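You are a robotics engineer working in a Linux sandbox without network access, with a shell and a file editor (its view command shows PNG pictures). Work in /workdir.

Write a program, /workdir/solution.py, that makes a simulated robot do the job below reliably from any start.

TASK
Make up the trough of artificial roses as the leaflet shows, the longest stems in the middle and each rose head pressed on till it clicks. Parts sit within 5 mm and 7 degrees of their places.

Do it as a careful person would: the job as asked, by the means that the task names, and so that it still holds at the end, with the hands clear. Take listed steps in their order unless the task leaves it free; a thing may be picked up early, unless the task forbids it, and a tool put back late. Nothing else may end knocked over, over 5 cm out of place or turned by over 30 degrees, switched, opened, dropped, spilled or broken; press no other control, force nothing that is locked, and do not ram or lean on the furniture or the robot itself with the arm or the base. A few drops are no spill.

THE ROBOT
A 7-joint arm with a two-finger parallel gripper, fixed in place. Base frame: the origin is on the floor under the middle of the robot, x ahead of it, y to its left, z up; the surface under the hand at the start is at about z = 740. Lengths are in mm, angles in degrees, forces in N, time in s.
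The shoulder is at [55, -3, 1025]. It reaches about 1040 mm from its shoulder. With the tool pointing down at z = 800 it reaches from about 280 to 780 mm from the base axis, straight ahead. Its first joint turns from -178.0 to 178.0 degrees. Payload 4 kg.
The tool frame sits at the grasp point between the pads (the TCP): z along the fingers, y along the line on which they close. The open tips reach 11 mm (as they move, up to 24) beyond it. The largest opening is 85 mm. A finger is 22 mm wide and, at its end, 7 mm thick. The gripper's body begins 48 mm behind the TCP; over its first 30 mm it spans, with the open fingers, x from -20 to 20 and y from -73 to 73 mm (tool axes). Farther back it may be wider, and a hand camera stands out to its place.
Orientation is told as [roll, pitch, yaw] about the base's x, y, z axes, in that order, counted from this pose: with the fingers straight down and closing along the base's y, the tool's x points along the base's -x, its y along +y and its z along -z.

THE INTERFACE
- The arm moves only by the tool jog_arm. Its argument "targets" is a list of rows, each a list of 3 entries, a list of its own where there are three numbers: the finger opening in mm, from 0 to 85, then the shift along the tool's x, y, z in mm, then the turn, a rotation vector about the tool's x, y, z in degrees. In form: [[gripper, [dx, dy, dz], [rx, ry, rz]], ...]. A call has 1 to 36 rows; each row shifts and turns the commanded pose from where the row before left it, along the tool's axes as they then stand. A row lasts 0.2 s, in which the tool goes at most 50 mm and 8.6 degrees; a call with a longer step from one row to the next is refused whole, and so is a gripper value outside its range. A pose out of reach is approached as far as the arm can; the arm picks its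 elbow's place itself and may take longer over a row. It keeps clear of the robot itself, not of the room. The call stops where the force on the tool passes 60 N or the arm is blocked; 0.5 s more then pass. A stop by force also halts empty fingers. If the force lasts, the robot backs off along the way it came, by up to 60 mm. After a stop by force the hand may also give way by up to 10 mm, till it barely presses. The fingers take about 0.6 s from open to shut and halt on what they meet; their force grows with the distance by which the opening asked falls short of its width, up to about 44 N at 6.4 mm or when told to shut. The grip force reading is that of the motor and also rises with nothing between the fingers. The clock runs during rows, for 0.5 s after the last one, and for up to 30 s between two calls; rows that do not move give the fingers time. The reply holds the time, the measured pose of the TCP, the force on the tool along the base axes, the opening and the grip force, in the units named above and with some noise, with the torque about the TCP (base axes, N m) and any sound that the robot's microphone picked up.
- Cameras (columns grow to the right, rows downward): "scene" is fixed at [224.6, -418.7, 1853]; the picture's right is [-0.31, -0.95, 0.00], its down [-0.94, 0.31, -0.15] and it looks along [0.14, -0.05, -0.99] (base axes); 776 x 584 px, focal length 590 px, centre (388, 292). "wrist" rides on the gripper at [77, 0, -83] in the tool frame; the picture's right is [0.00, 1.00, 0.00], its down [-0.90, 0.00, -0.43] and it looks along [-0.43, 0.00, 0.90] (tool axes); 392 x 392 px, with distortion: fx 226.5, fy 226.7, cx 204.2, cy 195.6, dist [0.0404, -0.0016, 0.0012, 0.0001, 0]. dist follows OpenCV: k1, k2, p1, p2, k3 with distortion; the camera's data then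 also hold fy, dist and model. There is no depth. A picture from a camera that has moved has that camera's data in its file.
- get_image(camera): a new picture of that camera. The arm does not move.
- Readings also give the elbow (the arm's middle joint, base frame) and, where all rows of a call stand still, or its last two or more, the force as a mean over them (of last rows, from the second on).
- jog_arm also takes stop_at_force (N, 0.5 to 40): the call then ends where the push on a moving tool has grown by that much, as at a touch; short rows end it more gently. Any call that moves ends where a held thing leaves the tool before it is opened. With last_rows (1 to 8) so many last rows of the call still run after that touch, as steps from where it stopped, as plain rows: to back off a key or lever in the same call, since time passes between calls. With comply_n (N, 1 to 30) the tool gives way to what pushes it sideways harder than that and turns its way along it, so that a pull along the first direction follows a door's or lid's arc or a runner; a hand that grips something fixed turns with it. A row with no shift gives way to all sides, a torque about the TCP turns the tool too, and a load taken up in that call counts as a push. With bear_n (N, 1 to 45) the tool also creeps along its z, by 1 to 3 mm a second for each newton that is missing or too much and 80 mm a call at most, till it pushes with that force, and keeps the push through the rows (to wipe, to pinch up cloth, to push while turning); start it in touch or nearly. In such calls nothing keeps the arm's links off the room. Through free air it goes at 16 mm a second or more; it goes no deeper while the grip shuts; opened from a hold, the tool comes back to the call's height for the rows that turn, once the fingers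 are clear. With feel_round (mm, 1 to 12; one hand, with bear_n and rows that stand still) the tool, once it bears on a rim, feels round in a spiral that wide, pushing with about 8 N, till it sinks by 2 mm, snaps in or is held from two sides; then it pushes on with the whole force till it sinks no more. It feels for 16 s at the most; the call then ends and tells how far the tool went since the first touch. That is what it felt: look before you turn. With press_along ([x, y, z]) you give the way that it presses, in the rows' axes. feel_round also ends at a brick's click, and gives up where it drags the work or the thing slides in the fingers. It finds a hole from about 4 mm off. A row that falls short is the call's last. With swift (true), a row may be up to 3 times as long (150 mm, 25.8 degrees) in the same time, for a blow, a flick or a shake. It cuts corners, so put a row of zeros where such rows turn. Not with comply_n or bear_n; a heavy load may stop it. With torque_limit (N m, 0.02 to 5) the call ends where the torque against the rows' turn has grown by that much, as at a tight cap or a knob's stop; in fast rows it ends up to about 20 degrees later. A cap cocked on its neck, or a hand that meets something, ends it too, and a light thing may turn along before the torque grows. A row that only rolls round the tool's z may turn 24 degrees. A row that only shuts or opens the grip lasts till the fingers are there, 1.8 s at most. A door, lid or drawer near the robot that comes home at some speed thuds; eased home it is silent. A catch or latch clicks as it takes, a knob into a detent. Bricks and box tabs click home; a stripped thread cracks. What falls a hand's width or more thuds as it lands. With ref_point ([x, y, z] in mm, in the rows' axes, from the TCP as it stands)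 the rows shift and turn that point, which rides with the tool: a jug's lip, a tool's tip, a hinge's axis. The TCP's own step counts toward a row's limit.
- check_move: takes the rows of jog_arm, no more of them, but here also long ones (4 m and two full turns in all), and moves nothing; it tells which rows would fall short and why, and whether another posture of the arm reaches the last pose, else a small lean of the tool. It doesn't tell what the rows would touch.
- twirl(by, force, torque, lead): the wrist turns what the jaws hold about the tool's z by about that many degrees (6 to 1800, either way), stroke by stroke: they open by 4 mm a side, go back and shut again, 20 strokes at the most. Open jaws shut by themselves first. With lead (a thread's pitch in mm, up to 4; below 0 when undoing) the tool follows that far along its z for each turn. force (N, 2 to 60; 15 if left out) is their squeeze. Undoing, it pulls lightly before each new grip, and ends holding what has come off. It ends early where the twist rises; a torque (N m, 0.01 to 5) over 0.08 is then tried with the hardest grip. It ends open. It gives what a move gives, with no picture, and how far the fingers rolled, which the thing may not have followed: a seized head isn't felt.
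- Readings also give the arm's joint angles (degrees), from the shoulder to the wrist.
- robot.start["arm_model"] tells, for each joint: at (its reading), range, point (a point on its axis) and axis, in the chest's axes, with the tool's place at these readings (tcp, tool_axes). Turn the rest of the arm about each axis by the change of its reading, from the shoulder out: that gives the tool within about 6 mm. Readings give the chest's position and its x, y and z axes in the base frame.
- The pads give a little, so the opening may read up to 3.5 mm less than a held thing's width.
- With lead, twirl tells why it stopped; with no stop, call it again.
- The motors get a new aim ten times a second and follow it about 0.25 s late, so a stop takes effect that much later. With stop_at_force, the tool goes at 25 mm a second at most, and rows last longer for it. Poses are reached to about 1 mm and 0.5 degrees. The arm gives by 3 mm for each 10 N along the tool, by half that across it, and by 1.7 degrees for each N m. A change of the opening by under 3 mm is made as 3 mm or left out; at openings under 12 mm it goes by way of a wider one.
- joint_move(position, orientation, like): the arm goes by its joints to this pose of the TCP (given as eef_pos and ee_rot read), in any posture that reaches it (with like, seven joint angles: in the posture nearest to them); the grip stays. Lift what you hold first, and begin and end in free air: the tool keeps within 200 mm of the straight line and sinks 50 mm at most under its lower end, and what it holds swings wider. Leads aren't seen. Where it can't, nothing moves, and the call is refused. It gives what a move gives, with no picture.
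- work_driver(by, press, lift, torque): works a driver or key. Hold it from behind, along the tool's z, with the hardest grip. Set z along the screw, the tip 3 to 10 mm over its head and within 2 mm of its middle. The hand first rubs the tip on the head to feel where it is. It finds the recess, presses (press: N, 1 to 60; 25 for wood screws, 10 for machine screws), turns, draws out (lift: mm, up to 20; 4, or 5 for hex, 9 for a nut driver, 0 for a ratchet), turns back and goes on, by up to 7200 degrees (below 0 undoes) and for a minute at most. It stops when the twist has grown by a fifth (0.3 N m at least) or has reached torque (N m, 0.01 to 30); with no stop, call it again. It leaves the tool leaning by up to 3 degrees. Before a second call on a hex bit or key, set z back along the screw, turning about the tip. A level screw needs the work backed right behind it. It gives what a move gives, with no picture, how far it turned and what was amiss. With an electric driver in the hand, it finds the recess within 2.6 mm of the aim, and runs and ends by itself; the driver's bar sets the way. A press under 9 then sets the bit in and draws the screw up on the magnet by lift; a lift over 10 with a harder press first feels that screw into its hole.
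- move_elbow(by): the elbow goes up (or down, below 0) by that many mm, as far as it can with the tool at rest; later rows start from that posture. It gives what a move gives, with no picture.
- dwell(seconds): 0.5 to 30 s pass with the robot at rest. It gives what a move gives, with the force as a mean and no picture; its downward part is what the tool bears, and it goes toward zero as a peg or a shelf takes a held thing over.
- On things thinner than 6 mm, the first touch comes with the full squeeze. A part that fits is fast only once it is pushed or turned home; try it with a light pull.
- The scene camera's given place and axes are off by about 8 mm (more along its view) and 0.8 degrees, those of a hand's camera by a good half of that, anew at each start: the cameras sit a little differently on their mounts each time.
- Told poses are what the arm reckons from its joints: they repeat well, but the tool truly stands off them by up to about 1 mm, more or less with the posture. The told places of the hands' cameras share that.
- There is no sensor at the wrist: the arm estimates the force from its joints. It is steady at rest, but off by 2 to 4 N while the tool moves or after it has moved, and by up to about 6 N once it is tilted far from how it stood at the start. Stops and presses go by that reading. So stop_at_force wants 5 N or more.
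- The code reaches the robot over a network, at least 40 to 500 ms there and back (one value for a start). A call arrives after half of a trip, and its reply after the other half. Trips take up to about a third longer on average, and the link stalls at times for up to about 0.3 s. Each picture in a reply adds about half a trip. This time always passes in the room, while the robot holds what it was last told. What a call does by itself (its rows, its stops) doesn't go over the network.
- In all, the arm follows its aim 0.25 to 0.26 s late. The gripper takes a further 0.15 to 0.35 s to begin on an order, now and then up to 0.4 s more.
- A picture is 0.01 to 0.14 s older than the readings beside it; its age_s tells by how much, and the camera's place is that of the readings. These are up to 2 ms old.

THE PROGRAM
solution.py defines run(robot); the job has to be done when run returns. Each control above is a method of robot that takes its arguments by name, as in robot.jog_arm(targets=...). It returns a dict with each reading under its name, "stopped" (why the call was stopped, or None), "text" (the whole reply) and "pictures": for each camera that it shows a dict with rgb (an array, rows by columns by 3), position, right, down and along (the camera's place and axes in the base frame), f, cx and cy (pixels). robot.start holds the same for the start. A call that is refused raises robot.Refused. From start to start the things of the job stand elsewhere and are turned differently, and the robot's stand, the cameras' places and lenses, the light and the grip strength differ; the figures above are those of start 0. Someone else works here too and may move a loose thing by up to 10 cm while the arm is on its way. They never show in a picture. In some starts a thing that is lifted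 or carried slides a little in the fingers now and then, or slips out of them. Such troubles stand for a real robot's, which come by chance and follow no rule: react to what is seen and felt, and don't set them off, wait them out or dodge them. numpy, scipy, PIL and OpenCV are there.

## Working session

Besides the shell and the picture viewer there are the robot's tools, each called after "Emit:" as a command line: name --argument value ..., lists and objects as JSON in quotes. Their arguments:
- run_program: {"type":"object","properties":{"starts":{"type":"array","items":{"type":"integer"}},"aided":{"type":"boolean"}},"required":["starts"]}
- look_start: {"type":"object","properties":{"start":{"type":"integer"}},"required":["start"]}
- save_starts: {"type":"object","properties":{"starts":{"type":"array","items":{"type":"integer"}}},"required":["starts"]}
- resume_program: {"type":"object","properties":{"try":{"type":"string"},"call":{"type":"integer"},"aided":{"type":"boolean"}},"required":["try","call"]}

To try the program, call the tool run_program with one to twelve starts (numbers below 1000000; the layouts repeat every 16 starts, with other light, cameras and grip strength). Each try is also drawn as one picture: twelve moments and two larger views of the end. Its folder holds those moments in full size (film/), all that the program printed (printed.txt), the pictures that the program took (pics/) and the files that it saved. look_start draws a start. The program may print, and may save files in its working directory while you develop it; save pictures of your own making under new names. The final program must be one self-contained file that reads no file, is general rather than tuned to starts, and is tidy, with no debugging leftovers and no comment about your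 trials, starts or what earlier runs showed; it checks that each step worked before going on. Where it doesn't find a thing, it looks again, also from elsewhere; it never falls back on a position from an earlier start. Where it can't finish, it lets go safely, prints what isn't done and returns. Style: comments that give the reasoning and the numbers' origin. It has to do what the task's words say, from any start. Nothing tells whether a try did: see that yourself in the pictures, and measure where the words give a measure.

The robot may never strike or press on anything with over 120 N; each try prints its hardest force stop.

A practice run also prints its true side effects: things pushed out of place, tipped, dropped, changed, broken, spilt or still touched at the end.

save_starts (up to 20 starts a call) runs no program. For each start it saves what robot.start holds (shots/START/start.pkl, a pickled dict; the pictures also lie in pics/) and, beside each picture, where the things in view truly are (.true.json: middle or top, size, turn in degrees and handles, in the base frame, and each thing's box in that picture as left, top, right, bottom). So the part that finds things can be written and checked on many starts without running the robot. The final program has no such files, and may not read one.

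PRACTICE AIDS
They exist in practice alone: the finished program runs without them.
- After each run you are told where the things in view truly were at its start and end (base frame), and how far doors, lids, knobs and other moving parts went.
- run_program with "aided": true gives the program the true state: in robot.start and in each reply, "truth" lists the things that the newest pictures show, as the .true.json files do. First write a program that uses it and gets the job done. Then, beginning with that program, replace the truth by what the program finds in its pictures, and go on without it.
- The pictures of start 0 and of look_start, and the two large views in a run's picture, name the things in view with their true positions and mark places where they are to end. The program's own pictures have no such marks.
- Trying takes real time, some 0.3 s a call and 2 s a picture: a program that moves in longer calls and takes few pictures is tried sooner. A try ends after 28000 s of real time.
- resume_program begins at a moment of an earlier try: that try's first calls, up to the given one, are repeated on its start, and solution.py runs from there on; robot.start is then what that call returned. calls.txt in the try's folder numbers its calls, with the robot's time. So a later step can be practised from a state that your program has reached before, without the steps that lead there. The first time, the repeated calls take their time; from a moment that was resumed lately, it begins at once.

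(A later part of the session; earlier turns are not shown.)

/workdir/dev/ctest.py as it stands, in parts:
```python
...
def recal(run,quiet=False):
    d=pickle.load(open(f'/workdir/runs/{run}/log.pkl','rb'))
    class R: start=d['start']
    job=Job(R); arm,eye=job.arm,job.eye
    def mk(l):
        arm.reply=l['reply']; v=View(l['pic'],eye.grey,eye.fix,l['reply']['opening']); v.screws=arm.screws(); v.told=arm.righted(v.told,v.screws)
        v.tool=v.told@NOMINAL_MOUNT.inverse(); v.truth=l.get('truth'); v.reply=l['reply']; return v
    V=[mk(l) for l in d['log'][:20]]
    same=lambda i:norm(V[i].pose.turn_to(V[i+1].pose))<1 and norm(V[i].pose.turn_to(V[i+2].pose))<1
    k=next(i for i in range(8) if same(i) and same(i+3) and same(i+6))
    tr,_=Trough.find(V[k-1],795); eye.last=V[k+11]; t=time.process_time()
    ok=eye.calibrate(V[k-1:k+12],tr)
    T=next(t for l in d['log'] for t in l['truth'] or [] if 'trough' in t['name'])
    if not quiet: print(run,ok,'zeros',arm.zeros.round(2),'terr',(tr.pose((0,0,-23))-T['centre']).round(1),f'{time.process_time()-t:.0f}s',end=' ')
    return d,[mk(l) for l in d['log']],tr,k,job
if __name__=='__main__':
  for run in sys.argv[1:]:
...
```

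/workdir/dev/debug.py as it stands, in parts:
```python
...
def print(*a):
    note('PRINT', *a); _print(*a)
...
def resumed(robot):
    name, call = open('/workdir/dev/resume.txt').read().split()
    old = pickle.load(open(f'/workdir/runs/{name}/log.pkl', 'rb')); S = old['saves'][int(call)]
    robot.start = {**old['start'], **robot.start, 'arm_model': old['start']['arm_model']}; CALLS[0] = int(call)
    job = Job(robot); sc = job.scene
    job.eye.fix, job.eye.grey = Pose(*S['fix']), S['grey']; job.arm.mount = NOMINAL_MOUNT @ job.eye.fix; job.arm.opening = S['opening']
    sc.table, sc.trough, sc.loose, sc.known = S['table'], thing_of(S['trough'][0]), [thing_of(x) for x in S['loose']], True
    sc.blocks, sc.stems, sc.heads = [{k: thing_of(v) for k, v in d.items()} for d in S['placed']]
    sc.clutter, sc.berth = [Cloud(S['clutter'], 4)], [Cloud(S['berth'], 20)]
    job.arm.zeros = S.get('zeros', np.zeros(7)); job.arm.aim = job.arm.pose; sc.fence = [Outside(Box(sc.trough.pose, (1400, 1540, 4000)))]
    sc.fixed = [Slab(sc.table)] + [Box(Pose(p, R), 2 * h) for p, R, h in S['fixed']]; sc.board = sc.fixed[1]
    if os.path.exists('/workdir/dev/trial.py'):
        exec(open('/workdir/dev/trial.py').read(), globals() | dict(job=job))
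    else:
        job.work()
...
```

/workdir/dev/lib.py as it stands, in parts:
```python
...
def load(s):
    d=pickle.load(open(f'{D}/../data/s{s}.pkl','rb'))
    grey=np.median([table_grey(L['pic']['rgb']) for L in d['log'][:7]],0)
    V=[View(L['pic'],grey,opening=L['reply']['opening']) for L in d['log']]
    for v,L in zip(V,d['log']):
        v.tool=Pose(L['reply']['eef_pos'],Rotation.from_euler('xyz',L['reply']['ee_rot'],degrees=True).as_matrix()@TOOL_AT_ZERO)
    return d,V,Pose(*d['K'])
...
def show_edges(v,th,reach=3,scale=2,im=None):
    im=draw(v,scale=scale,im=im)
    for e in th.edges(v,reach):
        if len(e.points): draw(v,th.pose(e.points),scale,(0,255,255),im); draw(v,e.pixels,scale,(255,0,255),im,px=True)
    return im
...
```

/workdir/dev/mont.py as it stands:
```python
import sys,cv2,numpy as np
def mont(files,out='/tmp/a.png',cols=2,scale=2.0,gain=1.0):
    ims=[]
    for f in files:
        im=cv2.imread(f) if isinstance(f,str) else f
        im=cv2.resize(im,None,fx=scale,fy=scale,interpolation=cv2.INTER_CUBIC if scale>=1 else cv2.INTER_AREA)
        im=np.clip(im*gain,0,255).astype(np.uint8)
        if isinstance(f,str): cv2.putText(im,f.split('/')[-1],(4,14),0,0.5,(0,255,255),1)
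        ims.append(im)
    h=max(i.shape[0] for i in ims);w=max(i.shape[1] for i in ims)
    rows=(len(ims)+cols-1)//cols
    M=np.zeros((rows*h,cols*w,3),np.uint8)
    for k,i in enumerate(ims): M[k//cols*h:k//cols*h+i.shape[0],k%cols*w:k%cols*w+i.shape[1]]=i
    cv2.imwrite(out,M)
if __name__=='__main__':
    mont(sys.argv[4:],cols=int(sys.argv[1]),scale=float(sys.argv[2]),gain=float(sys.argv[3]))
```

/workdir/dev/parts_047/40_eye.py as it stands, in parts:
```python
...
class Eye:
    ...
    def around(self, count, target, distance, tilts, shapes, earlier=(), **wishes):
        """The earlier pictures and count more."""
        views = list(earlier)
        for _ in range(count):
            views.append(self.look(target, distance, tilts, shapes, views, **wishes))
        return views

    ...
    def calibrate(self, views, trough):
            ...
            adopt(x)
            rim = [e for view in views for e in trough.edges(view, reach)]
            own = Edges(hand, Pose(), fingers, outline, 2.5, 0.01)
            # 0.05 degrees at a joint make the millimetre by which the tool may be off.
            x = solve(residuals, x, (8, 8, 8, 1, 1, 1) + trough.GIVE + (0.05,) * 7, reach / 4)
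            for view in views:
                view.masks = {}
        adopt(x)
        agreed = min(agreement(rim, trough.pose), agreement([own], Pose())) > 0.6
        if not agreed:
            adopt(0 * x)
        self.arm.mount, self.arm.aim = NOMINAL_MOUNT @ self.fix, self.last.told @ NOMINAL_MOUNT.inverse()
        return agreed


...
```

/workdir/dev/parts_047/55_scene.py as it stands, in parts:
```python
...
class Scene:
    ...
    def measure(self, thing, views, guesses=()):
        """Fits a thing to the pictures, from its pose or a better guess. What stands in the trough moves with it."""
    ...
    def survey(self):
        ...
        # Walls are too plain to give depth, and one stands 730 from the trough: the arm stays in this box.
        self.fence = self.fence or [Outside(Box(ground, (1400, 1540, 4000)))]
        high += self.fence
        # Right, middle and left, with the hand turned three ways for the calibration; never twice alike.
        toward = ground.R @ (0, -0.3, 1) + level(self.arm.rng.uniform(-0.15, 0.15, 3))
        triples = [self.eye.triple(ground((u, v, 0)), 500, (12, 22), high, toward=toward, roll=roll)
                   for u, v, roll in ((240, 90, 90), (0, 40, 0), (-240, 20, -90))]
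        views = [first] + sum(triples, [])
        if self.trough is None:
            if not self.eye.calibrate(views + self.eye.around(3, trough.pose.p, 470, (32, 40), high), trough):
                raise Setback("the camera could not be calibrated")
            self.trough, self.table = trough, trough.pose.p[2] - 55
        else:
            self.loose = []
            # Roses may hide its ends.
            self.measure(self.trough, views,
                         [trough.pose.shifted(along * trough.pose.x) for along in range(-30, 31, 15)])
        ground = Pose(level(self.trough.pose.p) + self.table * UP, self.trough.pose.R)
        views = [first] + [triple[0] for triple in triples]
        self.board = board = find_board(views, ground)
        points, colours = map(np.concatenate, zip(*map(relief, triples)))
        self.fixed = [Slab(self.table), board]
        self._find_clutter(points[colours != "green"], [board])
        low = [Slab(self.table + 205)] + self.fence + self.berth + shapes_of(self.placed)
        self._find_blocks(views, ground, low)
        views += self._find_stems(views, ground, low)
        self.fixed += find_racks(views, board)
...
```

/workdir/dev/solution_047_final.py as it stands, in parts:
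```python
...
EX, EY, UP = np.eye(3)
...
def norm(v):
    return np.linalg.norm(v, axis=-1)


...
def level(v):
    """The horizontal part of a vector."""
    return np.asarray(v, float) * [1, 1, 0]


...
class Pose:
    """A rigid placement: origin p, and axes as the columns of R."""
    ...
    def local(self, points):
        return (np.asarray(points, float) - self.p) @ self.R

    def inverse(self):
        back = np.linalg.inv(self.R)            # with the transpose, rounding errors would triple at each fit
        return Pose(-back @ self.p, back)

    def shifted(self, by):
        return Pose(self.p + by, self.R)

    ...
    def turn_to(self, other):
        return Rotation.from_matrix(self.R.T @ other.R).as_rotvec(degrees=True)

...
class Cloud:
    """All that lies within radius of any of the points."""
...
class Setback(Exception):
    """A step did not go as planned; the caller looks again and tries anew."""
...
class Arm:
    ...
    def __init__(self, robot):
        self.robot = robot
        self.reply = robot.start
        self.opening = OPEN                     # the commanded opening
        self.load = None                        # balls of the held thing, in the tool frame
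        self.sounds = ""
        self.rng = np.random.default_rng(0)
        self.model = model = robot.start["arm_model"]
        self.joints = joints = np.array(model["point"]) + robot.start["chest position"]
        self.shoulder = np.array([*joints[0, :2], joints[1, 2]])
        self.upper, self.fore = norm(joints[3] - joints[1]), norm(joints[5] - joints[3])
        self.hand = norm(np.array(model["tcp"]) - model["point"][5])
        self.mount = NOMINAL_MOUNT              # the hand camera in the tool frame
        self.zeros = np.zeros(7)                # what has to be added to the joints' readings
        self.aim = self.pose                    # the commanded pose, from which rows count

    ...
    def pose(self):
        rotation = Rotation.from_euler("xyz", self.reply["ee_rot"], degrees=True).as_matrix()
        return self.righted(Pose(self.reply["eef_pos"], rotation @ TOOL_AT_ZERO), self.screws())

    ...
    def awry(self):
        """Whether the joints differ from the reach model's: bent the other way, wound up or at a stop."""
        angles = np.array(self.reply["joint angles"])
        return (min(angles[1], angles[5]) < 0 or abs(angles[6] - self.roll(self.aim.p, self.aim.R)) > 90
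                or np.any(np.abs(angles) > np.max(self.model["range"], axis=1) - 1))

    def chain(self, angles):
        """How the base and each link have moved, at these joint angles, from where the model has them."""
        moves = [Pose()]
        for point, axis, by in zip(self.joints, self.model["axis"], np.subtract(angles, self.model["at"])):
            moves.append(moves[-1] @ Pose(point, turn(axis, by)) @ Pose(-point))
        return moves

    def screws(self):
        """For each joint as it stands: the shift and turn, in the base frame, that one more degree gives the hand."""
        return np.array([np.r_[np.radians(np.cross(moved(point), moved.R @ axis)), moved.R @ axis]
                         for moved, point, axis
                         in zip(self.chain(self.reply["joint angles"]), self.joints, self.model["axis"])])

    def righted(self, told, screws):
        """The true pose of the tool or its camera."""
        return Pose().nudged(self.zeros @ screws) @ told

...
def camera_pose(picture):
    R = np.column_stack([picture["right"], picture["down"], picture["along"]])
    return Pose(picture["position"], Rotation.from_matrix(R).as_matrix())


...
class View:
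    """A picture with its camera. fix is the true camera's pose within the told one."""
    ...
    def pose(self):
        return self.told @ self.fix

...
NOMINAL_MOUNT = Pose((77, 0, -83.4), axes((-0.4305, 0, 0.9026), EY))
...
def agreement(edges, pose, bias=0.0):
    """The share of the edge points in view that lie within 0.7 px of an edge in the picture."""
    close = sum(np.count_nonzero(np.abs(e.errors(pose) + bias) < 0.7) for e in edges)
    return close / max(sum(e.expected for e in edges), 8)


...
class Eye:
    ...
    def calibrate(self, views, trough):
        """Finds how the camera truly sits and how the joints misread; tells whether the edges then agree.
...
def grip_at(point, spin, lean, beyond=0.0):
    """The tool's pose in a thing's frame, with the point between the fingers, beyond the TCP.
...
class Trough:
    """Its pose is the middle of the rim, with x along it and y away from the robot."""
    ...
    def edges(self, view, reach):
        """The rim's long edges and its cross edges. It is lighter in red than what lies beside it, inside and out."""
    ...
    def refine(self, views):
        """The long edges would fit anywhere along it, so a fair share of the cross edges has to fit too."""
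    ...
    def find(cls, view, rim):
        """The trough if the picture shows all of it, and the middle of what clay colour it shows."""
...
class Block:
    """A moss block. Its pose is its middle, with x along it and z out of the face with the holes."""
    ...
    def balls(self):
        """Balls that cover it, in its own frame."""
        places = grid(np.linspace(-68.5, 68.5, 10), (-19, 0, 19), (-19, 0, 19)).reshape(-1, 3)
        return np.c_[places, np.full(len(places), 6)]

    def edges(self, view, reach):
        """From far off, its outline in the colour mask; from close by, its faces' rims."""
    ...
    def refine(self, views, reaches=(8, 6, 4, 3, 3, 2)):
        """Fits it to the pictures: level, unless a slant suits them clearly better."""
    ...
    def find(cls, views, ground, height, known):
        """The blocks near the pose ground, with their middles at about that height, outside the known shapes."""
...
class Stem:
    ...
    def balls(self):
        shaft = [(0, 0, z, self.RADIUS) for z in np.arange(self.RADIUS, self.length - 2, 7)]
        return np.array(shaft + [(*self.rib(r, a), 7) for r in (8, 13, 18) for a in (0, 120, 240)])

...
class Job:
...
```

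```bash
cd /workdir && cat > dev/rebuild.py <<'EOF'
"""rebuilds views of a final-build run from its pics/ folder (joint angles by IK with the elbow up)"""
import sys,json,glob; sys.path.insert(0,'/workdir/dev')
from lib import *
from scipy.optimize import least_squares
def pics(run):
    F=sorted(glob.glob(f'/workdir/runs/{run}/pics/*_wrist.png'),key=lambda f:int(f.split('/')[-1].split('_')[0]))[1:]
    out=[]
    for f in F:
        j=json.load(open(f[:-3]+'json')); j['rgb']=cv2.imread(f)[:,:,::-1].copy(); j['n']=f.split('/')[-1].split('_')[0]; out.append(j)
    return out
def ik(arm,tool,ref):
    m=arm.model; T0=Pose(np.array(m['tcp'])+arm.robot.start['chest position'],np.array(m['tool_axes']).T)
    def res(q):
        T=arm.chain(q)[-1]@T0
        return np.r_[T.p-tool.p,10*T.turn_to(tool),0.3*q[2]]
    l=min(ref,key=lambda l:norm(np.subtract(l['pic']['position'],(tool@NOMINAL_MOUNT).p))+3*norm(camera_pose(l['pic']).turn_to(tool@NOMINAL_MOUNT)))
    r=least_squares(res,np.array(l['reply']['joint angles'],float)); return r.x,r.cost
if __name__=='__main__':
    d=pickle.load(open('/workdir/runs/048_start158/log.pkl','rb'))
    class R: start=d['start']
    job=Job(R); arm=job.arm
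    for l in d['log'][:13]:
        q,c=ik(arm,camera_pose(l['pic'])@NOMINAL_MOUNT.inverse(),d['log'][20:]); print(np.round(q-l['reply']['joint angles']),round(c,2))
    L=[]
    for p in pics('047_start158')[:60]:
        q,c=ik(arm,camera_pose(p)@NOMINAL_MOUNT.inverse(),d['log'])
        L.append(dict(pic=p,reply={'joint angles':q,'opening':85.0},truth=None))
    print([l['pic']['n'] for l in L[:16]])
    pickle.dump(L,open('/tmp/L047.pkl','wb'))
EOF
python3 dev/rebuild.py
```

```text
[-10.   0. -17.  -1.   7.   2.  -5.] 0.0
[-3.  0. -5. -0.  2.  1. -1.] 0.0
[  6.  -1.  20.   0. -15.   2.   5.] 0.0
[  8.  -1.  21.   0. -15.   3.   6.] 0.0
[  9.  -2.  21.   0. -14.   3.   7.] 0.0
[ 4. -0.  6.  0. -2.  0.  2.] 0.0
[ 4. -0.  5. -0. -2.  0.  1.] 0.0
[ 5. -0.  6.  0. -2.  0.  2.] 0.0
[ 3. -0.  6.  0. -3. -0.  2.] 0.0
[ 3. -0.  5. -0. -2. -0.  2.] 0.0
[ 3. -0.  6.  0. -2. -0.  2.] 0.0
[-1.  0. -1. -0.  0.  0. -0.] 0.0
[-16.  -0. -24.  -1.   9.  -3.  -7.] 0.0
['004', '009', '012', '014', '016', '018', '021', '025', '028', '030', '033', '044', '046', '049', '053', '057']
```

```bash
cd /workdir && cat > /tmp/c1.py <<'EOF'
import sys; sys.path.insert(0,'/workdir/dev')
from lib import *
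d=pickle.load(open('/workdir/runs/048_start158/log.pkl','rb')); L47=pickle.load(open('/tmp/L047.pkl','rb'))
class R: start=d['start']
T=next(t for l in d['log'] for t in l['truth'] or [] if 'trough' in t['name'])
print(T)
def cal(L,first,last):
    job=Job(R); arm,eye=job.arm,job.eye
    def mk(l):
        arm.reply=l['reply']; v=View(l['pic'],eye.grey,eye.fix,l['reply']['opening']); v.screws=arm.screws(); v.told=arm.righted(v.told,v.screws)
        v.tool=v.told@NOMINAL_MOUNT.inverse(); return v
    V=[mk(l) for l in L[first:last]]
    tr,_=Trough.find(V[0],795); eye.last=V[-1]; print('rough',(tr.pose((0,0,-23))-T['centre']).round(1))
    ok=eye.calibrate(V,tr)
    print(ok,'fix',eye.fix.p.round(2),Pose().turn_to(eye.fix).round(2),'zeros',arm.zeros.round(2),'terr',(tr.pose((0,0,-23))-T['centre']).round(1), 'agree',[round(agreement(tr.edges(v,2),tr.pose),2) for v in V])
    return V,tr
if __name__=='__main__':
    V,tr=cal(L47,0,13); mont([show_edges(v,tr,2) for v in V],cols=4,scale=0.55)
    cal(d['log'],1,14)
EOF
python3 /tmp/c1.py
```

```text
{'name': 'flower trough', 'centre': [450.0, -451.0, 772.0], 'size': [324.0, 70.0, 46.0], 'yaw': -135.0, 'tilt': 0, 'foot_top_z': [749.0, 795.0]}
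rough [-17.6 -22.1   0. ]
True fix [-2.62  4.62  1.29] [-0.07  0.66 -0.41] zeros [ 0.   -0.    0.06 -0.04  0.19  0.04 -0.  ] terr [-27.5 -30.   -1.9] agree [np.float64(0.71), np.float64(0.73), np.float64(0.7), np.float64(0.74), np.float64(0.65), np.float64(0.74), np.float64(0.69), np.float64(0.89), np.float64(0.93), np.float64(0.91), np.float64(0.78), np.float64(0.78), np.float64(0.77)]
rough [ 0.8 -6.8  0. ]
True fix [-2.65  4.58  1.04] [-0.07  0.64 -0.48] zeros [-0.    0.04  0.    0.04  0.17  0.1   0.02] terr [-1.3 -1.8 -1.9] agree [np.float64(1.0), np.float64(0.93), np.float64(0.94), np.float64(0.96), np.float64(0.96), np.float64(0.94), np.float64(0.94), np.float64(1.0), np.float64(1.0), np.float64(1.0), np.float64(0.9), np.float64(0.96), np.float64(0.94)]
```

View /tmp/a.png

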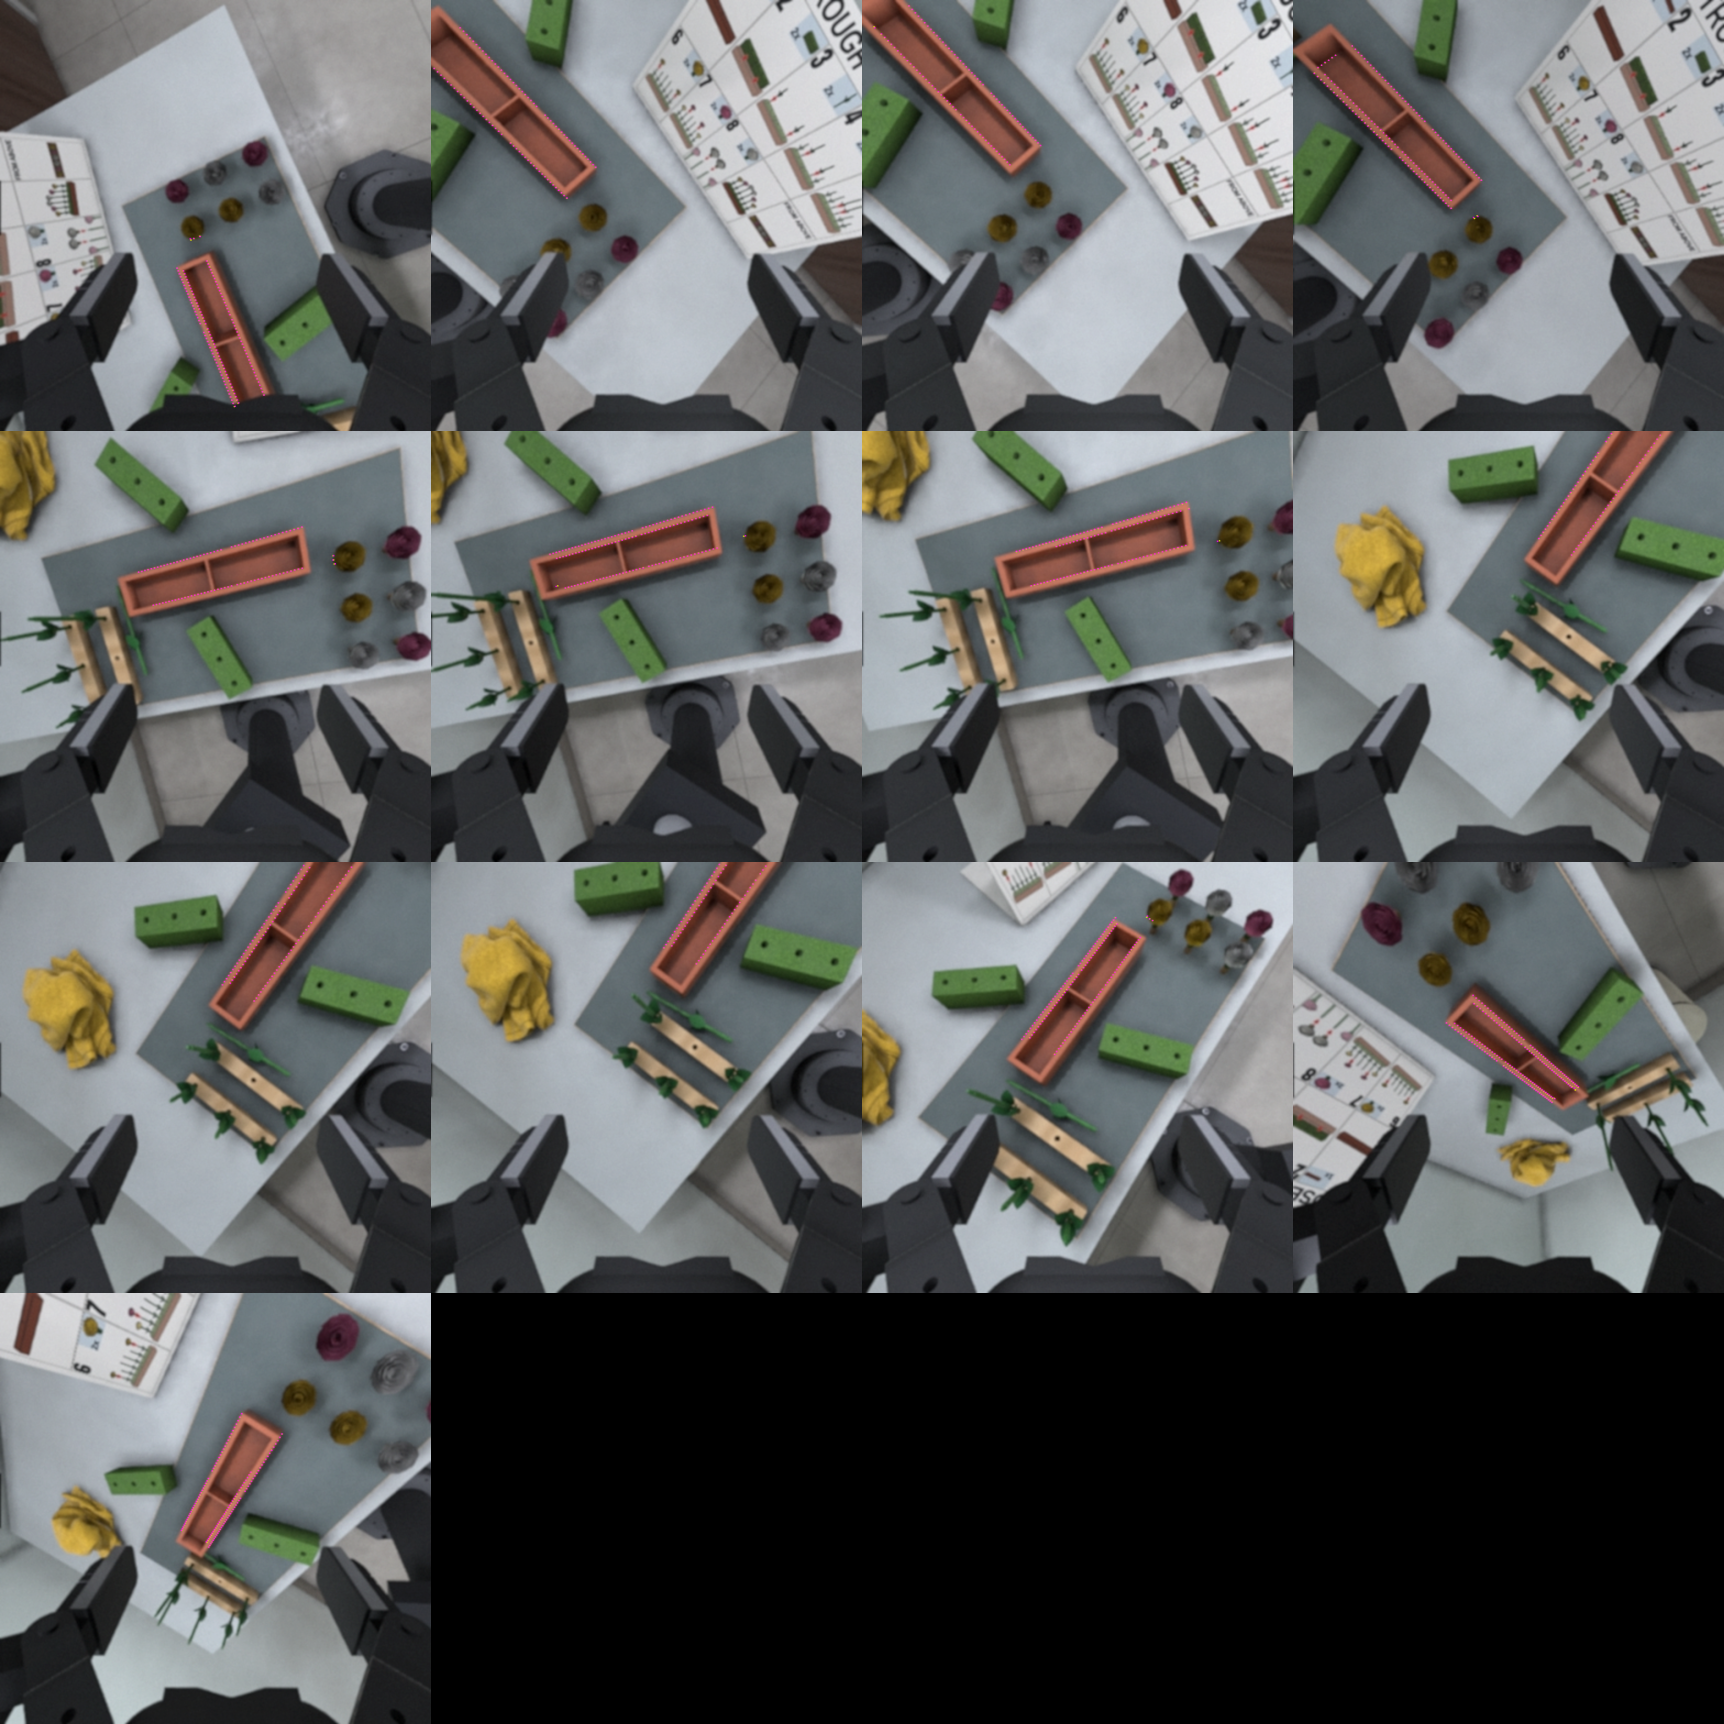

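```bash
cd /workdir && python3 - <<'EOF'
import sys; sys.path.insert(0,'/workdir/dev')
from rebuild import *
P=pics('047_start158')
ims=[]
for i,p in enumerate(P[28:108]):
    im=p['rgb'][:,:,::-1].copy(); cv2.putText(im,f"{i+28}:{p['n']}",(4,34),0,1.2,(0,255,255),2); ims.append(im)
mont(ims,cols=10,scale=0.42,gain=1.3)
EOF
```

```text
(no output)
```

View /tmp/a.png

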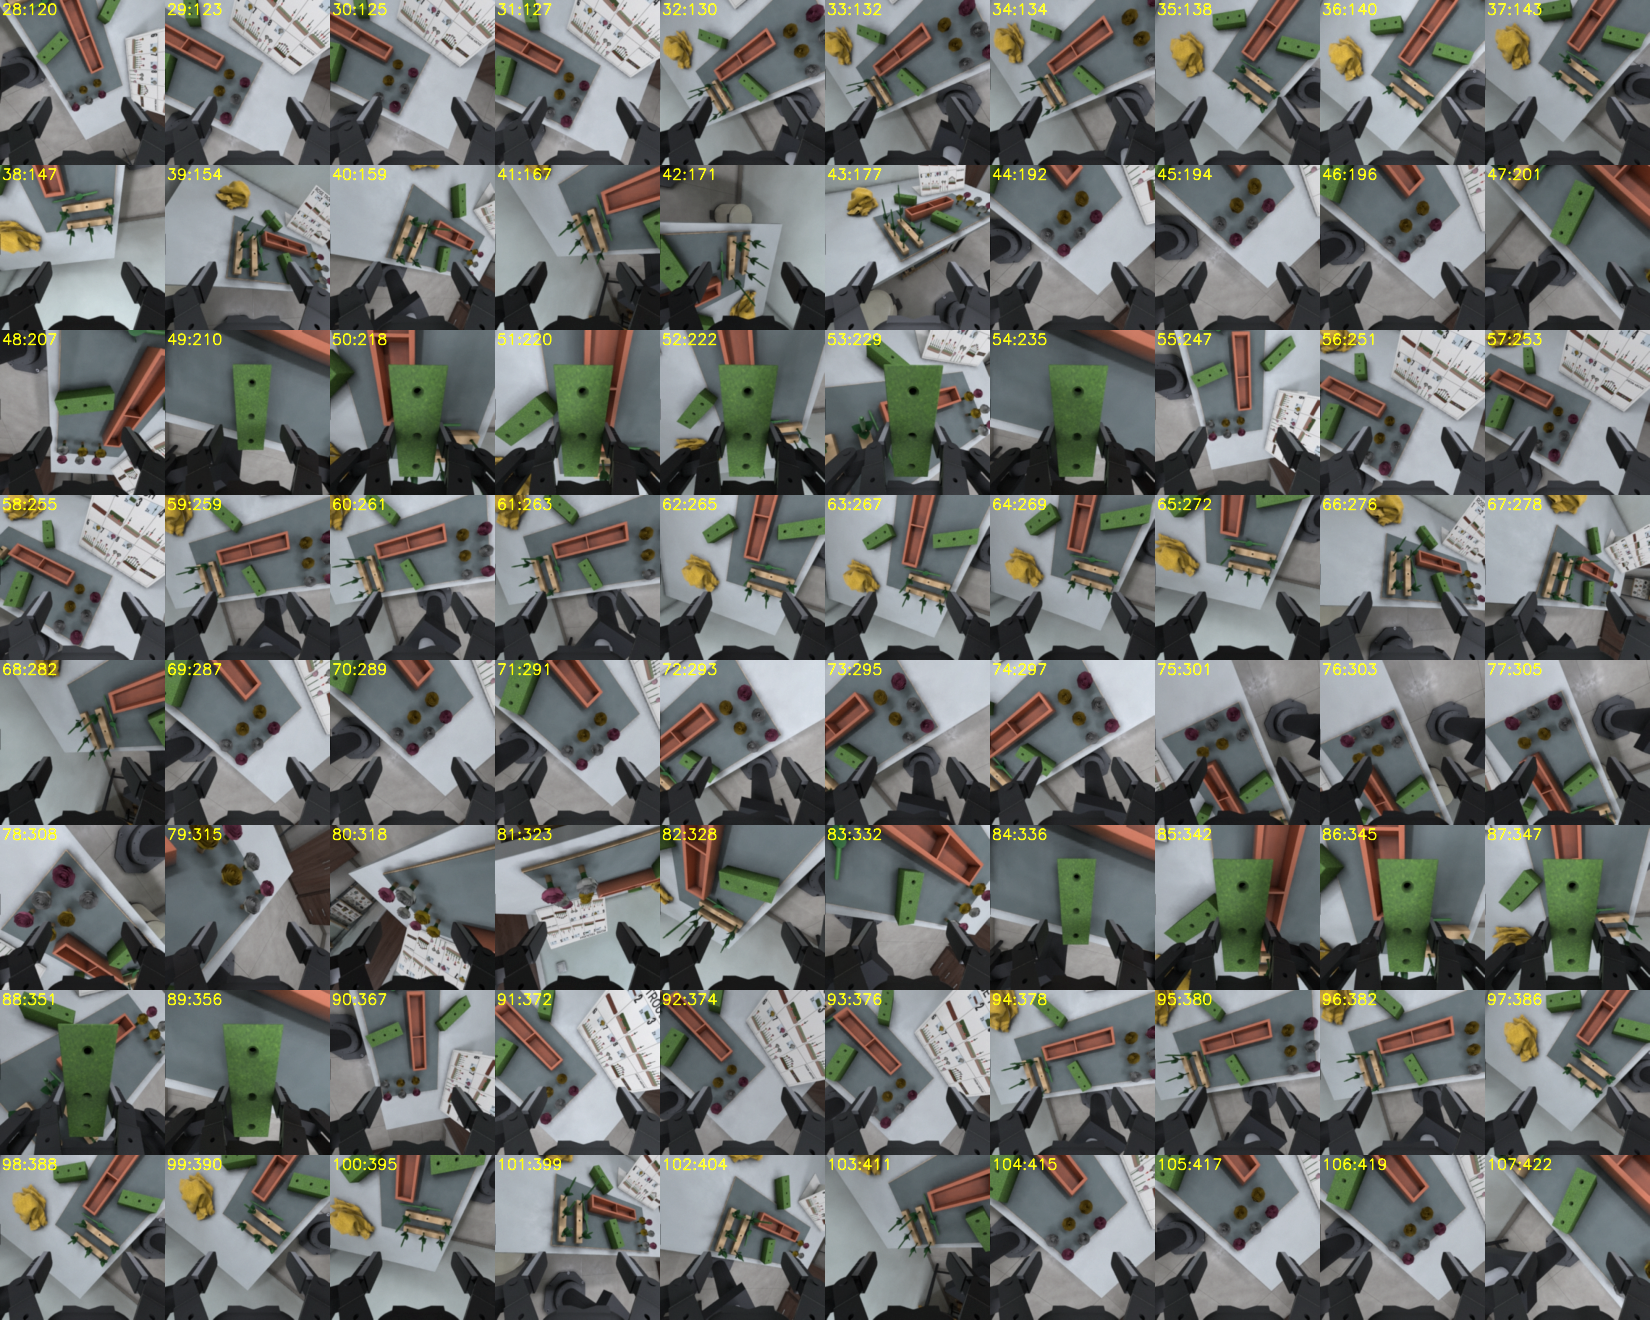

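```bash
cd /workdir && cat > /tmp/c2.py <<'EOF'
import sys; sys.path.insert(0,'/workdir/dev'); sys.path.insert(0,'/tmp')
from lib import *
d=pickle.load(open('/workdir/runs/048_start158/log.pkl','rb')); L47=pickle.load(open('/tmp/L047.pkl','rb'))
class R: start=d['start']
T=next(t for l in d['log'] for t in l['truth'] or [] if 'trough' in t['name'])
for shift in (0,-28):
    job=Job(R); arm,eye=job.arm,job.eye
    def mk(l,op=85):
        arm.reply=l['reply']; v=View(l['pic'],eye.grey,eye.fix,op); v.screws=arm.screws(); v.told=arm.righted(v.told,v.screws)
        v.tool=v.told@NOMINAL_MOUNT.inverse(); return v
    V=[mk(l) for l in L47[:13]]
    tr,_=Trough.find(V[0],795); eye.last=V[-1]; tr.pose=tr.pose.shifted(shift*tr.pose.x)
    ok=eye.calibrate(V,tr); rim=[e for v in V for e in tr.edges(v,2)]
    print(shift,ok,'fix',eye.fix.p.round(2),Pose().turn_to(eye.fix).round(2),'zeros',arm.zeros.round(2),'terr',(tr.pose((0,0,-23))-T['centre']).round(1),agreement(rim[::2],tr.pose),agreement(rim[1::2],tr.pose))
    V=[mk(l) for l in L47[28:38]]; t2=Trough.find(V[0],tr.pose.p[2])[0] or tr
    fits=[]
    for s in [tr.pose]+[t2.pose.shifted(a*t2.pose.x) for a in range(-30,31,15)]:
        t=Trough(s); fits.append((t.refine(V),t))
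    print([(round(q,2),(t.pose((0,0,-23))-T['centre']).round(1)) for q,t in fits])
    t=max(fits,key=lambda f:f[0])[1]
    W=[mk(l,50) for l in L47[50:52]]
    for v in W:
        b=Block(v.tool@grip_at((0,0,29),0,0).inverse()); bl=b.balls(); v.screens=[Cloud(b.pose(bl[:,:3]),11)]
    print('close',t.refine(W),(t.pose((0,0,-23))-T['centre']).round(1))
EOF
python3 /tmp/c2.py; ls runs/*/log.pkl | wc -l; ls -d runs/*/log.pkl | cut -d/ -f2 | cut -d_ -f1 | uniq -c | tr '\n' ' '
```

```text
0 True fix [-2.62  4.62  1.29] [-0.07  0.66 -0.41] zeros [ 0.   -0.    0.06 -0.04  0.19  0.04 -0.  ] terr [-27.5 -30.   -1.9] 0.9051094890510949 0.03273809523809524
[(np.float64(0.33), array([-27.9, -30. ,  -2.1])), (np.float64(0.94), array([-1.7, -4.3, -2.2])), (np.float64(0.94), array([-1.8, -4.3, -2.2])), (np.float64(0.33), array([-27.9, -30. ,  -2.1])), (np.float64(0.3), array([-37.8, -39.9,  -2.1])), (np.float64(0.29), array([-48.9, -50.8,  -2.1]))]
close 0.4852941176470588 [-1.3 -2.4 -1.5]
-28 True fix [-2.6   4.61  1.28] [-0.08  0.64 -0.43] zeros [ 0.   -0.    0.05 -0.02  0.17  0.11  0.01] terr [-1.2 -2.7 -1.6] 0.9849939975990396 0.7491525423728813
[(np.float64(0.98), array([-1.5, -3. , -1.8])), (np.float64(0.3), array([20.7, 19.1, -1.7])), (np.float64(0.98), array([-1.5, -3. , -1.8])), (np.float64(0.98), array([-1.5, -3. , -1.8])), (np.float64(0.97), array([-1.6, -3. , -1.8])), (np.float64(0.28), array([-22.5, -23.7,  -1.7]))]
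close 0.572463768115942 [-1.5 -1.9 -1.1]
147
      1 004       1 005       1 006       2 007       6 008       1 009       8 010       3 013       2 014       6 015       8 016       1 017       1 018       6 019       1 020      12 021       1 022       1 023      12 024       1 025       1 026       1 027       1 028       1 029      12 030      12 031      12 032      12 033       6 034       3 035       4 037       1 038       1 039       2 041       1 046       2 048 
```

```bash
cd /workdir && python3 - <<'EOF'
import re
p='dev/parts/40_eye.py'; s=open(p).read()
old="""        agreed = min(agreement(rim, trough.pose), agreement([own], Pose())) > 0.6
"""
new="""        # The long edges would fit anywhere along the trough; the cross edges are every second entry.
        agreed = (min(agreement(rim, trough.pose), agreement([own], Pose())) > 0.6
                  and agreement(rim[1::2], trough.pose) > 0.4)
"""
assert old in s; open(p,'w').write(s.replace(old,new))
p='dev/parts/55_scene.py'; s=open(p).read()
old=s[s.index("        if self.trough is None:\n            if not self.eye.calibrate"):s.index("        ground = Pose(level(self.trough.pose.p) + self.table * UP, self.trough.pose.R)\n        views = [first]")]
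new="""        # The gripper or roses may have hidden an end from the finder.
        guesses = [trough.pose.shifted(along * trough.pose.x) for along in (0, -15, 15, -30, 30)]
        if self.trough is None:
            views += self.eye.around(3, trough.pose.p, 470, (32, 40), high)
            self.trough = next((trial for trial in map(Trough, guesses) if self.eye.calibrate(views, trial)), None)
            if self.trough is None:
                raise Setback("the camera could not be calibrated")
            self.table = self.trough.pose.p[2] - 55
        else:
            self.loose = []
            self.measure(self.trough, views, guesses)
"""
open(p,'w').write(s.replace(old,new))
EOF
cat > /tmp/c3.py <<'EOF'
import sys,time; sys.path.insert(0,'/workdir/dev')
from lib import *
for run in sys.argv[1:]:
  try:
    d=pickle.load(open(f'/workdir/runs/{run}/log.pkl','rb'))
    class R: start=d['start']
    job=Job(R); arm,eye=job.arm,job.eye
    def mk(l):
        arm.reply=l['reply']; v=View(l['pic'],eye.grey,eye.fix,l['reply']['opening']); v.screws=arm.screws(); v.told=arm.righted(v.told,v.screws)
        v.tool=v.told@NOMINAL_MOUNT.inverse(); return v
    V=[mk(l) for l in d['log'][:20]]
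    same=lambda i:norm(V[i].pose.turn_to(V[i+1].pose))<1 and norm(V[i].pose.turn_to(V[i+2].pose))<1
    k=next(i for i in range(8) if same(i) and same(i+3) and same(i+6))
    tr,_=Trough.find(V[k-1],795); eye.last=V[k+11]; W=V[k-1:k+12]
    T=next((t for l in d['log'] for t in l['truth'] or [] if 'trough' in t['name']),None)
    o=[]
    for along in (0,-15,15,-30,30):
        t=Trough(tr.pose.shifted(along*tr.pose.x)); ok=eye.calibrate(W,t)
        rim=[e for v in W for e in t.edges(v,2)]; o.append((along,bool(ok),round(float(agreement(rim[1::2],t.pose)),2)))
        if ok: break
    print(run,o,'rough along',round(float(t.pose.local(tr.pose.p)[0]),1),'terr',T and (t.pose((0,0,-23))-T['centre']).round(1),flush=True)
  except Exception as e: print(run,'EXC',repr(e))
EOF
R=$(ls -d runs/03[1-7]*/log.pkl runs/041*/log.pkl runs/048*/log.pkl | cut -d/ -f2); echo $R | wc -w
export OMP_NUM_THREADS=1 OPENBLAS_NUM_THREADS=1
time (echo $R | tr ' ' '\n' | timeout 500 xargs -P2 -n4 python3 /tmp/c3.py | sort)
```

```text
53
031_start105 [(0, True, 0.84)] rough along 4.7 terr [ 0.2 -0.9 -0.3]
031_start106 [(0, True, 0.84)] rough along 6.3 terr [-0.9  0.5 -1. ]
031_start112 [(0, True, 0.79)] rough along -1.4 terr [ 1.1 -1.9 -1.1]
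031_start113 [(0, True, 0.79)] rough along -11.0 terr [ 0.2  0.8 -0.2]
031_start114 [(0, True, 0.83)] rough along -0.6 terr [ 0.1  0.  -0.2]
031_start115 [(0, True, 0.79)] rough along -0.4 terr [-0.3  0.  -0.4]
031_start116 [(0, True, 0.83)] rough along -0.4 terr [ 0.2 -0.4 -0.5]
031_start117 [(0, True, 0.81)] rough along 3.5 terr [-0.3 -1.9 -0.8]
031_start118 [(0, True, 0.83)] rough along 2.5 terr [ 0.6  0.4 -0.3]
031_start120 EXC IndexError('list index out of range')
031_start121 [(0, True, 0.86)] rough along 1.8 terr [-0.1  0.6 -0.1]
031_start125 [(0, True, 0.81)] rough along 3.1 terr [ 0.9 -0.2 -0.4]
032_start11 [(0, True, 0.81)] rough along -1.9 terr [-0.4 -0.4  0.1]
032_start119 [(0, True, 0.81)] rough along -3.4 terr [-1.2 -0.2 -0.6]
032_start120 [(0, True, 0.8)] rough along 3.7 terr [ 0.4 -0.4 -0.6]
032_start121 [(0, True, 0.87)] rough along 1.8 terr [0.  0.8 0.1]
032_start122 [(0, True, 0.82)] rough along -4.3 terr [ 1.1 -0.3 -0.2]
032_start123 [(0, True, 0.85)] rough along -3.9 terr [-0.3  0.5  0.5]
032_start124 [(0, True, 0.79)] rough along -4.0 terr [ 0.7  1.  -0.6]
032_start126 [(0, True, 0.77)] rough along -6.5 terr [-0.1 -0.1 -0.1]
032_start127 [(0, True, 0.76)] rough along 23.4 terr [ 0.2  0.1 -0.3]
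032_start128 [(0, True, 0.82)] rough along -8.5 terr [-0.1 -1.2  0.1]
032_start129 [(0, True, 0.83)] rough along -2.8 terr [-0.5 -0.3 -0.7]
032_start130 [(0, True, 0.71)] rough along -4.1 terr [-0.   0.2 -0.5]
033_start100 [(0, True, 0.82)] rough along 1.8 terr [-0.4 -0.5 -1.1]
033_start101 [(0, True, 0.85)] rough along 1.8 terr [-0.1 -0.2 -0.8]
033_start102 [(0, True, 0.87)] rough along 7.2 terr [ 0.5 -0.2 -0.4]
033_start103 [(0, True, 0.78)] rough along -0.3 terr [0.4 1.8 0.2]
033_start104 [(0, True, 0.8)] rough along 6.9 terr [ 0.   1.7 -0.3]
033_start105 [(0, True, 0.83)] rough along 4.8 terr [-0.3 -0.9 -0.1]
033_start107 [(0, True, 0.81)] rough along -7.2 terr [-0.4  0.5  0.4]
033_start109 [(0, True, 0.83)] rough along 2.5 terr [ 1.3  0.2 -0.2]
033_start111 [(0, True, 0.79)] rough along 1.0 terr [-0.8 -0.3 -1.4]
033_start112 [(0, True, 0.76)] rough along -1.7 terr [ 1.  -2.1 -1.2]
033_start113 [(0, True, 0.82)] rough along -11.0 terr [ 0.2  0.7 -0.4]
033_start130 [(0, True, 0.8)] rough along -5.6 terr [ 0.   0.8 -0.3]
034_start100 [(0, True, 0.81)] rough along 1.8 terr [-0.5 -0.6 -1.1]
034_start101 [(0, True, 0.85)] rough along 1.6 terr [-0.6 -0.2 -0.5]
034_start106 [(0, True, 0.86)] rough along 6.6 terr [-0.7  0.4 -1.1]
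034_start111 [(0, True, 0.76)] rough along 1.2 terr [-1.2 -0.1 -0.9]
034_start114 [(0, True, 0.82)] rough along -0.2 terr [ 0.3  0.2 -0.1]
034_start130 [(0, True, 0.81)] rough along -4.9 terr [ 0.2  0.6 -0.7]
035_start101 [(0, True, 0.86)] rough along 1.5 terr [-0.7 -0.1 -0.5]
035_start106 [(0, True, 0.87)] rough along 6.3 terr [-0.8  0.4 -1. ]
035_start111 [(0, True, 0.72)] rough along 1.7 terr [-0.6 -0.2 -0.8]
037_start133 [(0, True, 0.85)] rough along 1.0 terr [-0.8 -1.3 -0. ]
037_start136 [(0, True, 0.81)] rough along 4.6 terr [1.  0.3 0.2]
037_start137 [(0, True, 0.78)] rough along -3.8 terr [ 0.6 -0.5 -1. ]
037_start138 [(0, True, 0.82)] rough along -1.6 terr [-0.9  0.2  0.4]
041_start146 [(0, True, 0.82)] rough along 7.3 terr [ 0.2  0.7 -0.6]
041_start154 [(0, True, 0.83)] rough along 0.6 terr [ 0.3 -0.5  0.6]
048_start158 [(0, True, 0.73)] rough along 2.0 terr [-1.3 -1.8 -1.9]
048_start162 [(0, True, 0.84)] rough along 8.8 terr [ 1.1 -0.1 -0.3]
real	1m24.045s
user	2m28.164s
sys	0m11.288s
```

```bash
cd /workdir && cat > /tmp/c4.py <<'EOF'
import sys; sys.path.insert(0,'/workdir/dev')
from lib import *
d=pickle.load(open('/workdir/runs/048_start158/log.pkl','rb')); L47=pickle.load(open('/tmp/L047.pkl','rb'))
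class R: start=d['start']
job=Job(R); arm,eye=job.arm,job.eye
def mk(l,op=85):
    arm.reply=l['reply']; v=View(l['pic'],eye.grey,eye.fix,op); v.screws=arm.screws(); v.told=arm.righted(v.told,v.screws)
    v.tool=v.told@NOMINAL_MOUNT.inverse(); return v
V=[mk(l) for l in L47[:13]]; tr,_=Trough.find(V[0],795); eye.last=V[-1]
for along in (0,-15,15,-30,30):
    t=Trough(tr.pose.shifted(along*tr.pose.x)); ok=eye.calibrate(V,t); print(along,ok,(t.pose((0,0,-23))-[450,-451,772]).round(1),arm.zeros.round(2))
EOF
python3 /tmp/c4.py; grep -n -B7 -A1 "PRINT Setback" runs/048_start162/notes.txt | cut -c1-210
```

```text
0 False [-17.6 -22.1   0. ] [ 0. -0.  0. -0.  0.  0. -0.]
-15 True [-1.2 -2.7 -1.6] [-0.   -0.    0.05 -0.02  0.17  0.11  0.01]
15 False [-28.3 -32.5   0. ] [ 0. -0.  0. -0.  0.  0. -0.]
-30 True [-1.6 -2.7 -1.1] [ 0.   -0.01  0.01 -0.04  0.01  0.05  0.  ]
30 False [-39.1 -43.    0. ] [-0. -0.  0. -0.  0. -0. -0.]
34-[106|p33] grip moss block 80.0 (array([-50.,   0.,  29.]), 15) (72,) 0.6s
35-[110|p34] measure 9 [32, 33, 34, 34, 34] moss block err[1.6 0.4 0. ] t0.0/0 q0.90 moved 0.6
36-[121|p35] lower left -0.3 force [-1.2  1.9  0.6]
37-[124|p35] grip moss block 1.0 (array([ 0.,  0., 29.]), 0) (72,) 0.1s
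38-[131|p37] measure 10 [36, 37] moss block err[ 1.1 -0.3 -0.1] t0.0/0 q0.98 moved 2.6
39-[131|p37] grip moss block 1.0 (array([ 0.,  0., 29.]), 0) (72,) 0.1s
40-[135|p38] measure FAILED 11 [36, 37, 38, 38, 38] moss block err[32.1 41.7 -0.1] t0.0/0
41:[135|p38] PRINT Setback: the moss block is not where it was.
42-[163|p48] measure 12 [39, 40, 41, 42, 43, 44, 45, 46, 47, 48] trough [ 521.6 -379.7  772.3] t0.0 q0.98 moved 0.2
--
104-[331|p88] lean 1 [] +2 medium stem err[ 3.  -3.5  0.5] t1.5/2 off [0.9 3.6] []
105-[331|p88] ===== plant_stem 4 clock 522.2
106-[331|p88] grip medium stem 0.0 (array([  0.,   0., 141.]), 15) (34,) 0.0s
107-[338|p90] measure 39 [89, 90] medium stem err[-2.3  3.  -0.7] t1.8/2 q0.92 moved 0.4
108-[338|p90] grip medium stem 0.0 (array([  0.,   0., 141.]), 15) (34,) 0.0s
109-[342|p91] measure 40 [89, 90, 91, 91, 91] medium stem err[-2.4  3.  -0.5] t1.8/2 q0.91 moved 0.3
110-[347|p91] jog_arm stopped in row 5: the held thing left the tool; the commanded pose is now the measured one [ 2.  1. -2.] [653.2, -33.2, 1100.7] 0.0 ['heard: thud']
111:[347|p91] PRINT Setback: a move ended early: stopped in row 5: the held thing left the tool; the commanded pose is now the measured one.
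112-[348|p91] jog_arm stopped in row 1: the held thing left the tool; the commanded pose is now the measured one [ 2.  1. -2.] [653.2, -33.2, 1100.6] 0.0 []
--
226-[694|p169] ===== press_head 2 clock 1093.9
227-[694|p169] grip white rose head 0.0 (array([ 2.,  0., 37.]), 25) (62,) 0.0s
228-[694|p169] grip white rose head 0.0 (array([ 2.,  0., 37.]), 25) (62,) 0.0s
229-[704|p171] measure 87 [170, 171] white rose head err[ 0.4 -0.1 -0.3] t0.0/0 q0.64 moved 7.1
230-[704|p171] grip white rose head 0.0 (array([ 2.,  0., 37.]), 25) (62,) 0.0s
231-[709|p172] measure 88 [170, 171, 172, 172, 172] white rose head err[ 0.4  0.1 -0.3] t0.0/0 q0.68 moved 0.2
232-[715|p172] jog_arm stopped in row 4: the held thing left the tool; the commanded pose is now the measured one [2. 1. 0.] [353.8, -536.4, 1022.2] 0.0 ['heard: thud']
233:[715|p172] PRINT Setback: a move ended early: stopped in row 4: the held thing left the tool; the commanded pose is now the measured one.
234-[743|p182] measure 89 [173, 174, 175, 176, 177, 178, 179, 180, 181, 182] trough [ 521.8 -379.5  771.9] t0.0 q0.87 moved 1.1
```

```bash
cd /workdir && python3 - <<'EOF'
import sys; sys.path.insert(0,'/workdir/dev')
from rebuild import *
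P=pics('047_start162')
ims=[]
for i,p in enumerate(P[30:130]):
    im=p['rgb'][:,:,::-1].copy(); cv2.putText(im,f"{i+30}:{p['n']}",(4,34),0,1.2,(0,255,255),2); ims.append(im)
mont(ims,cols=11,scale=0.4,gain=1.2)
EOF
```

```text
(no output)
```

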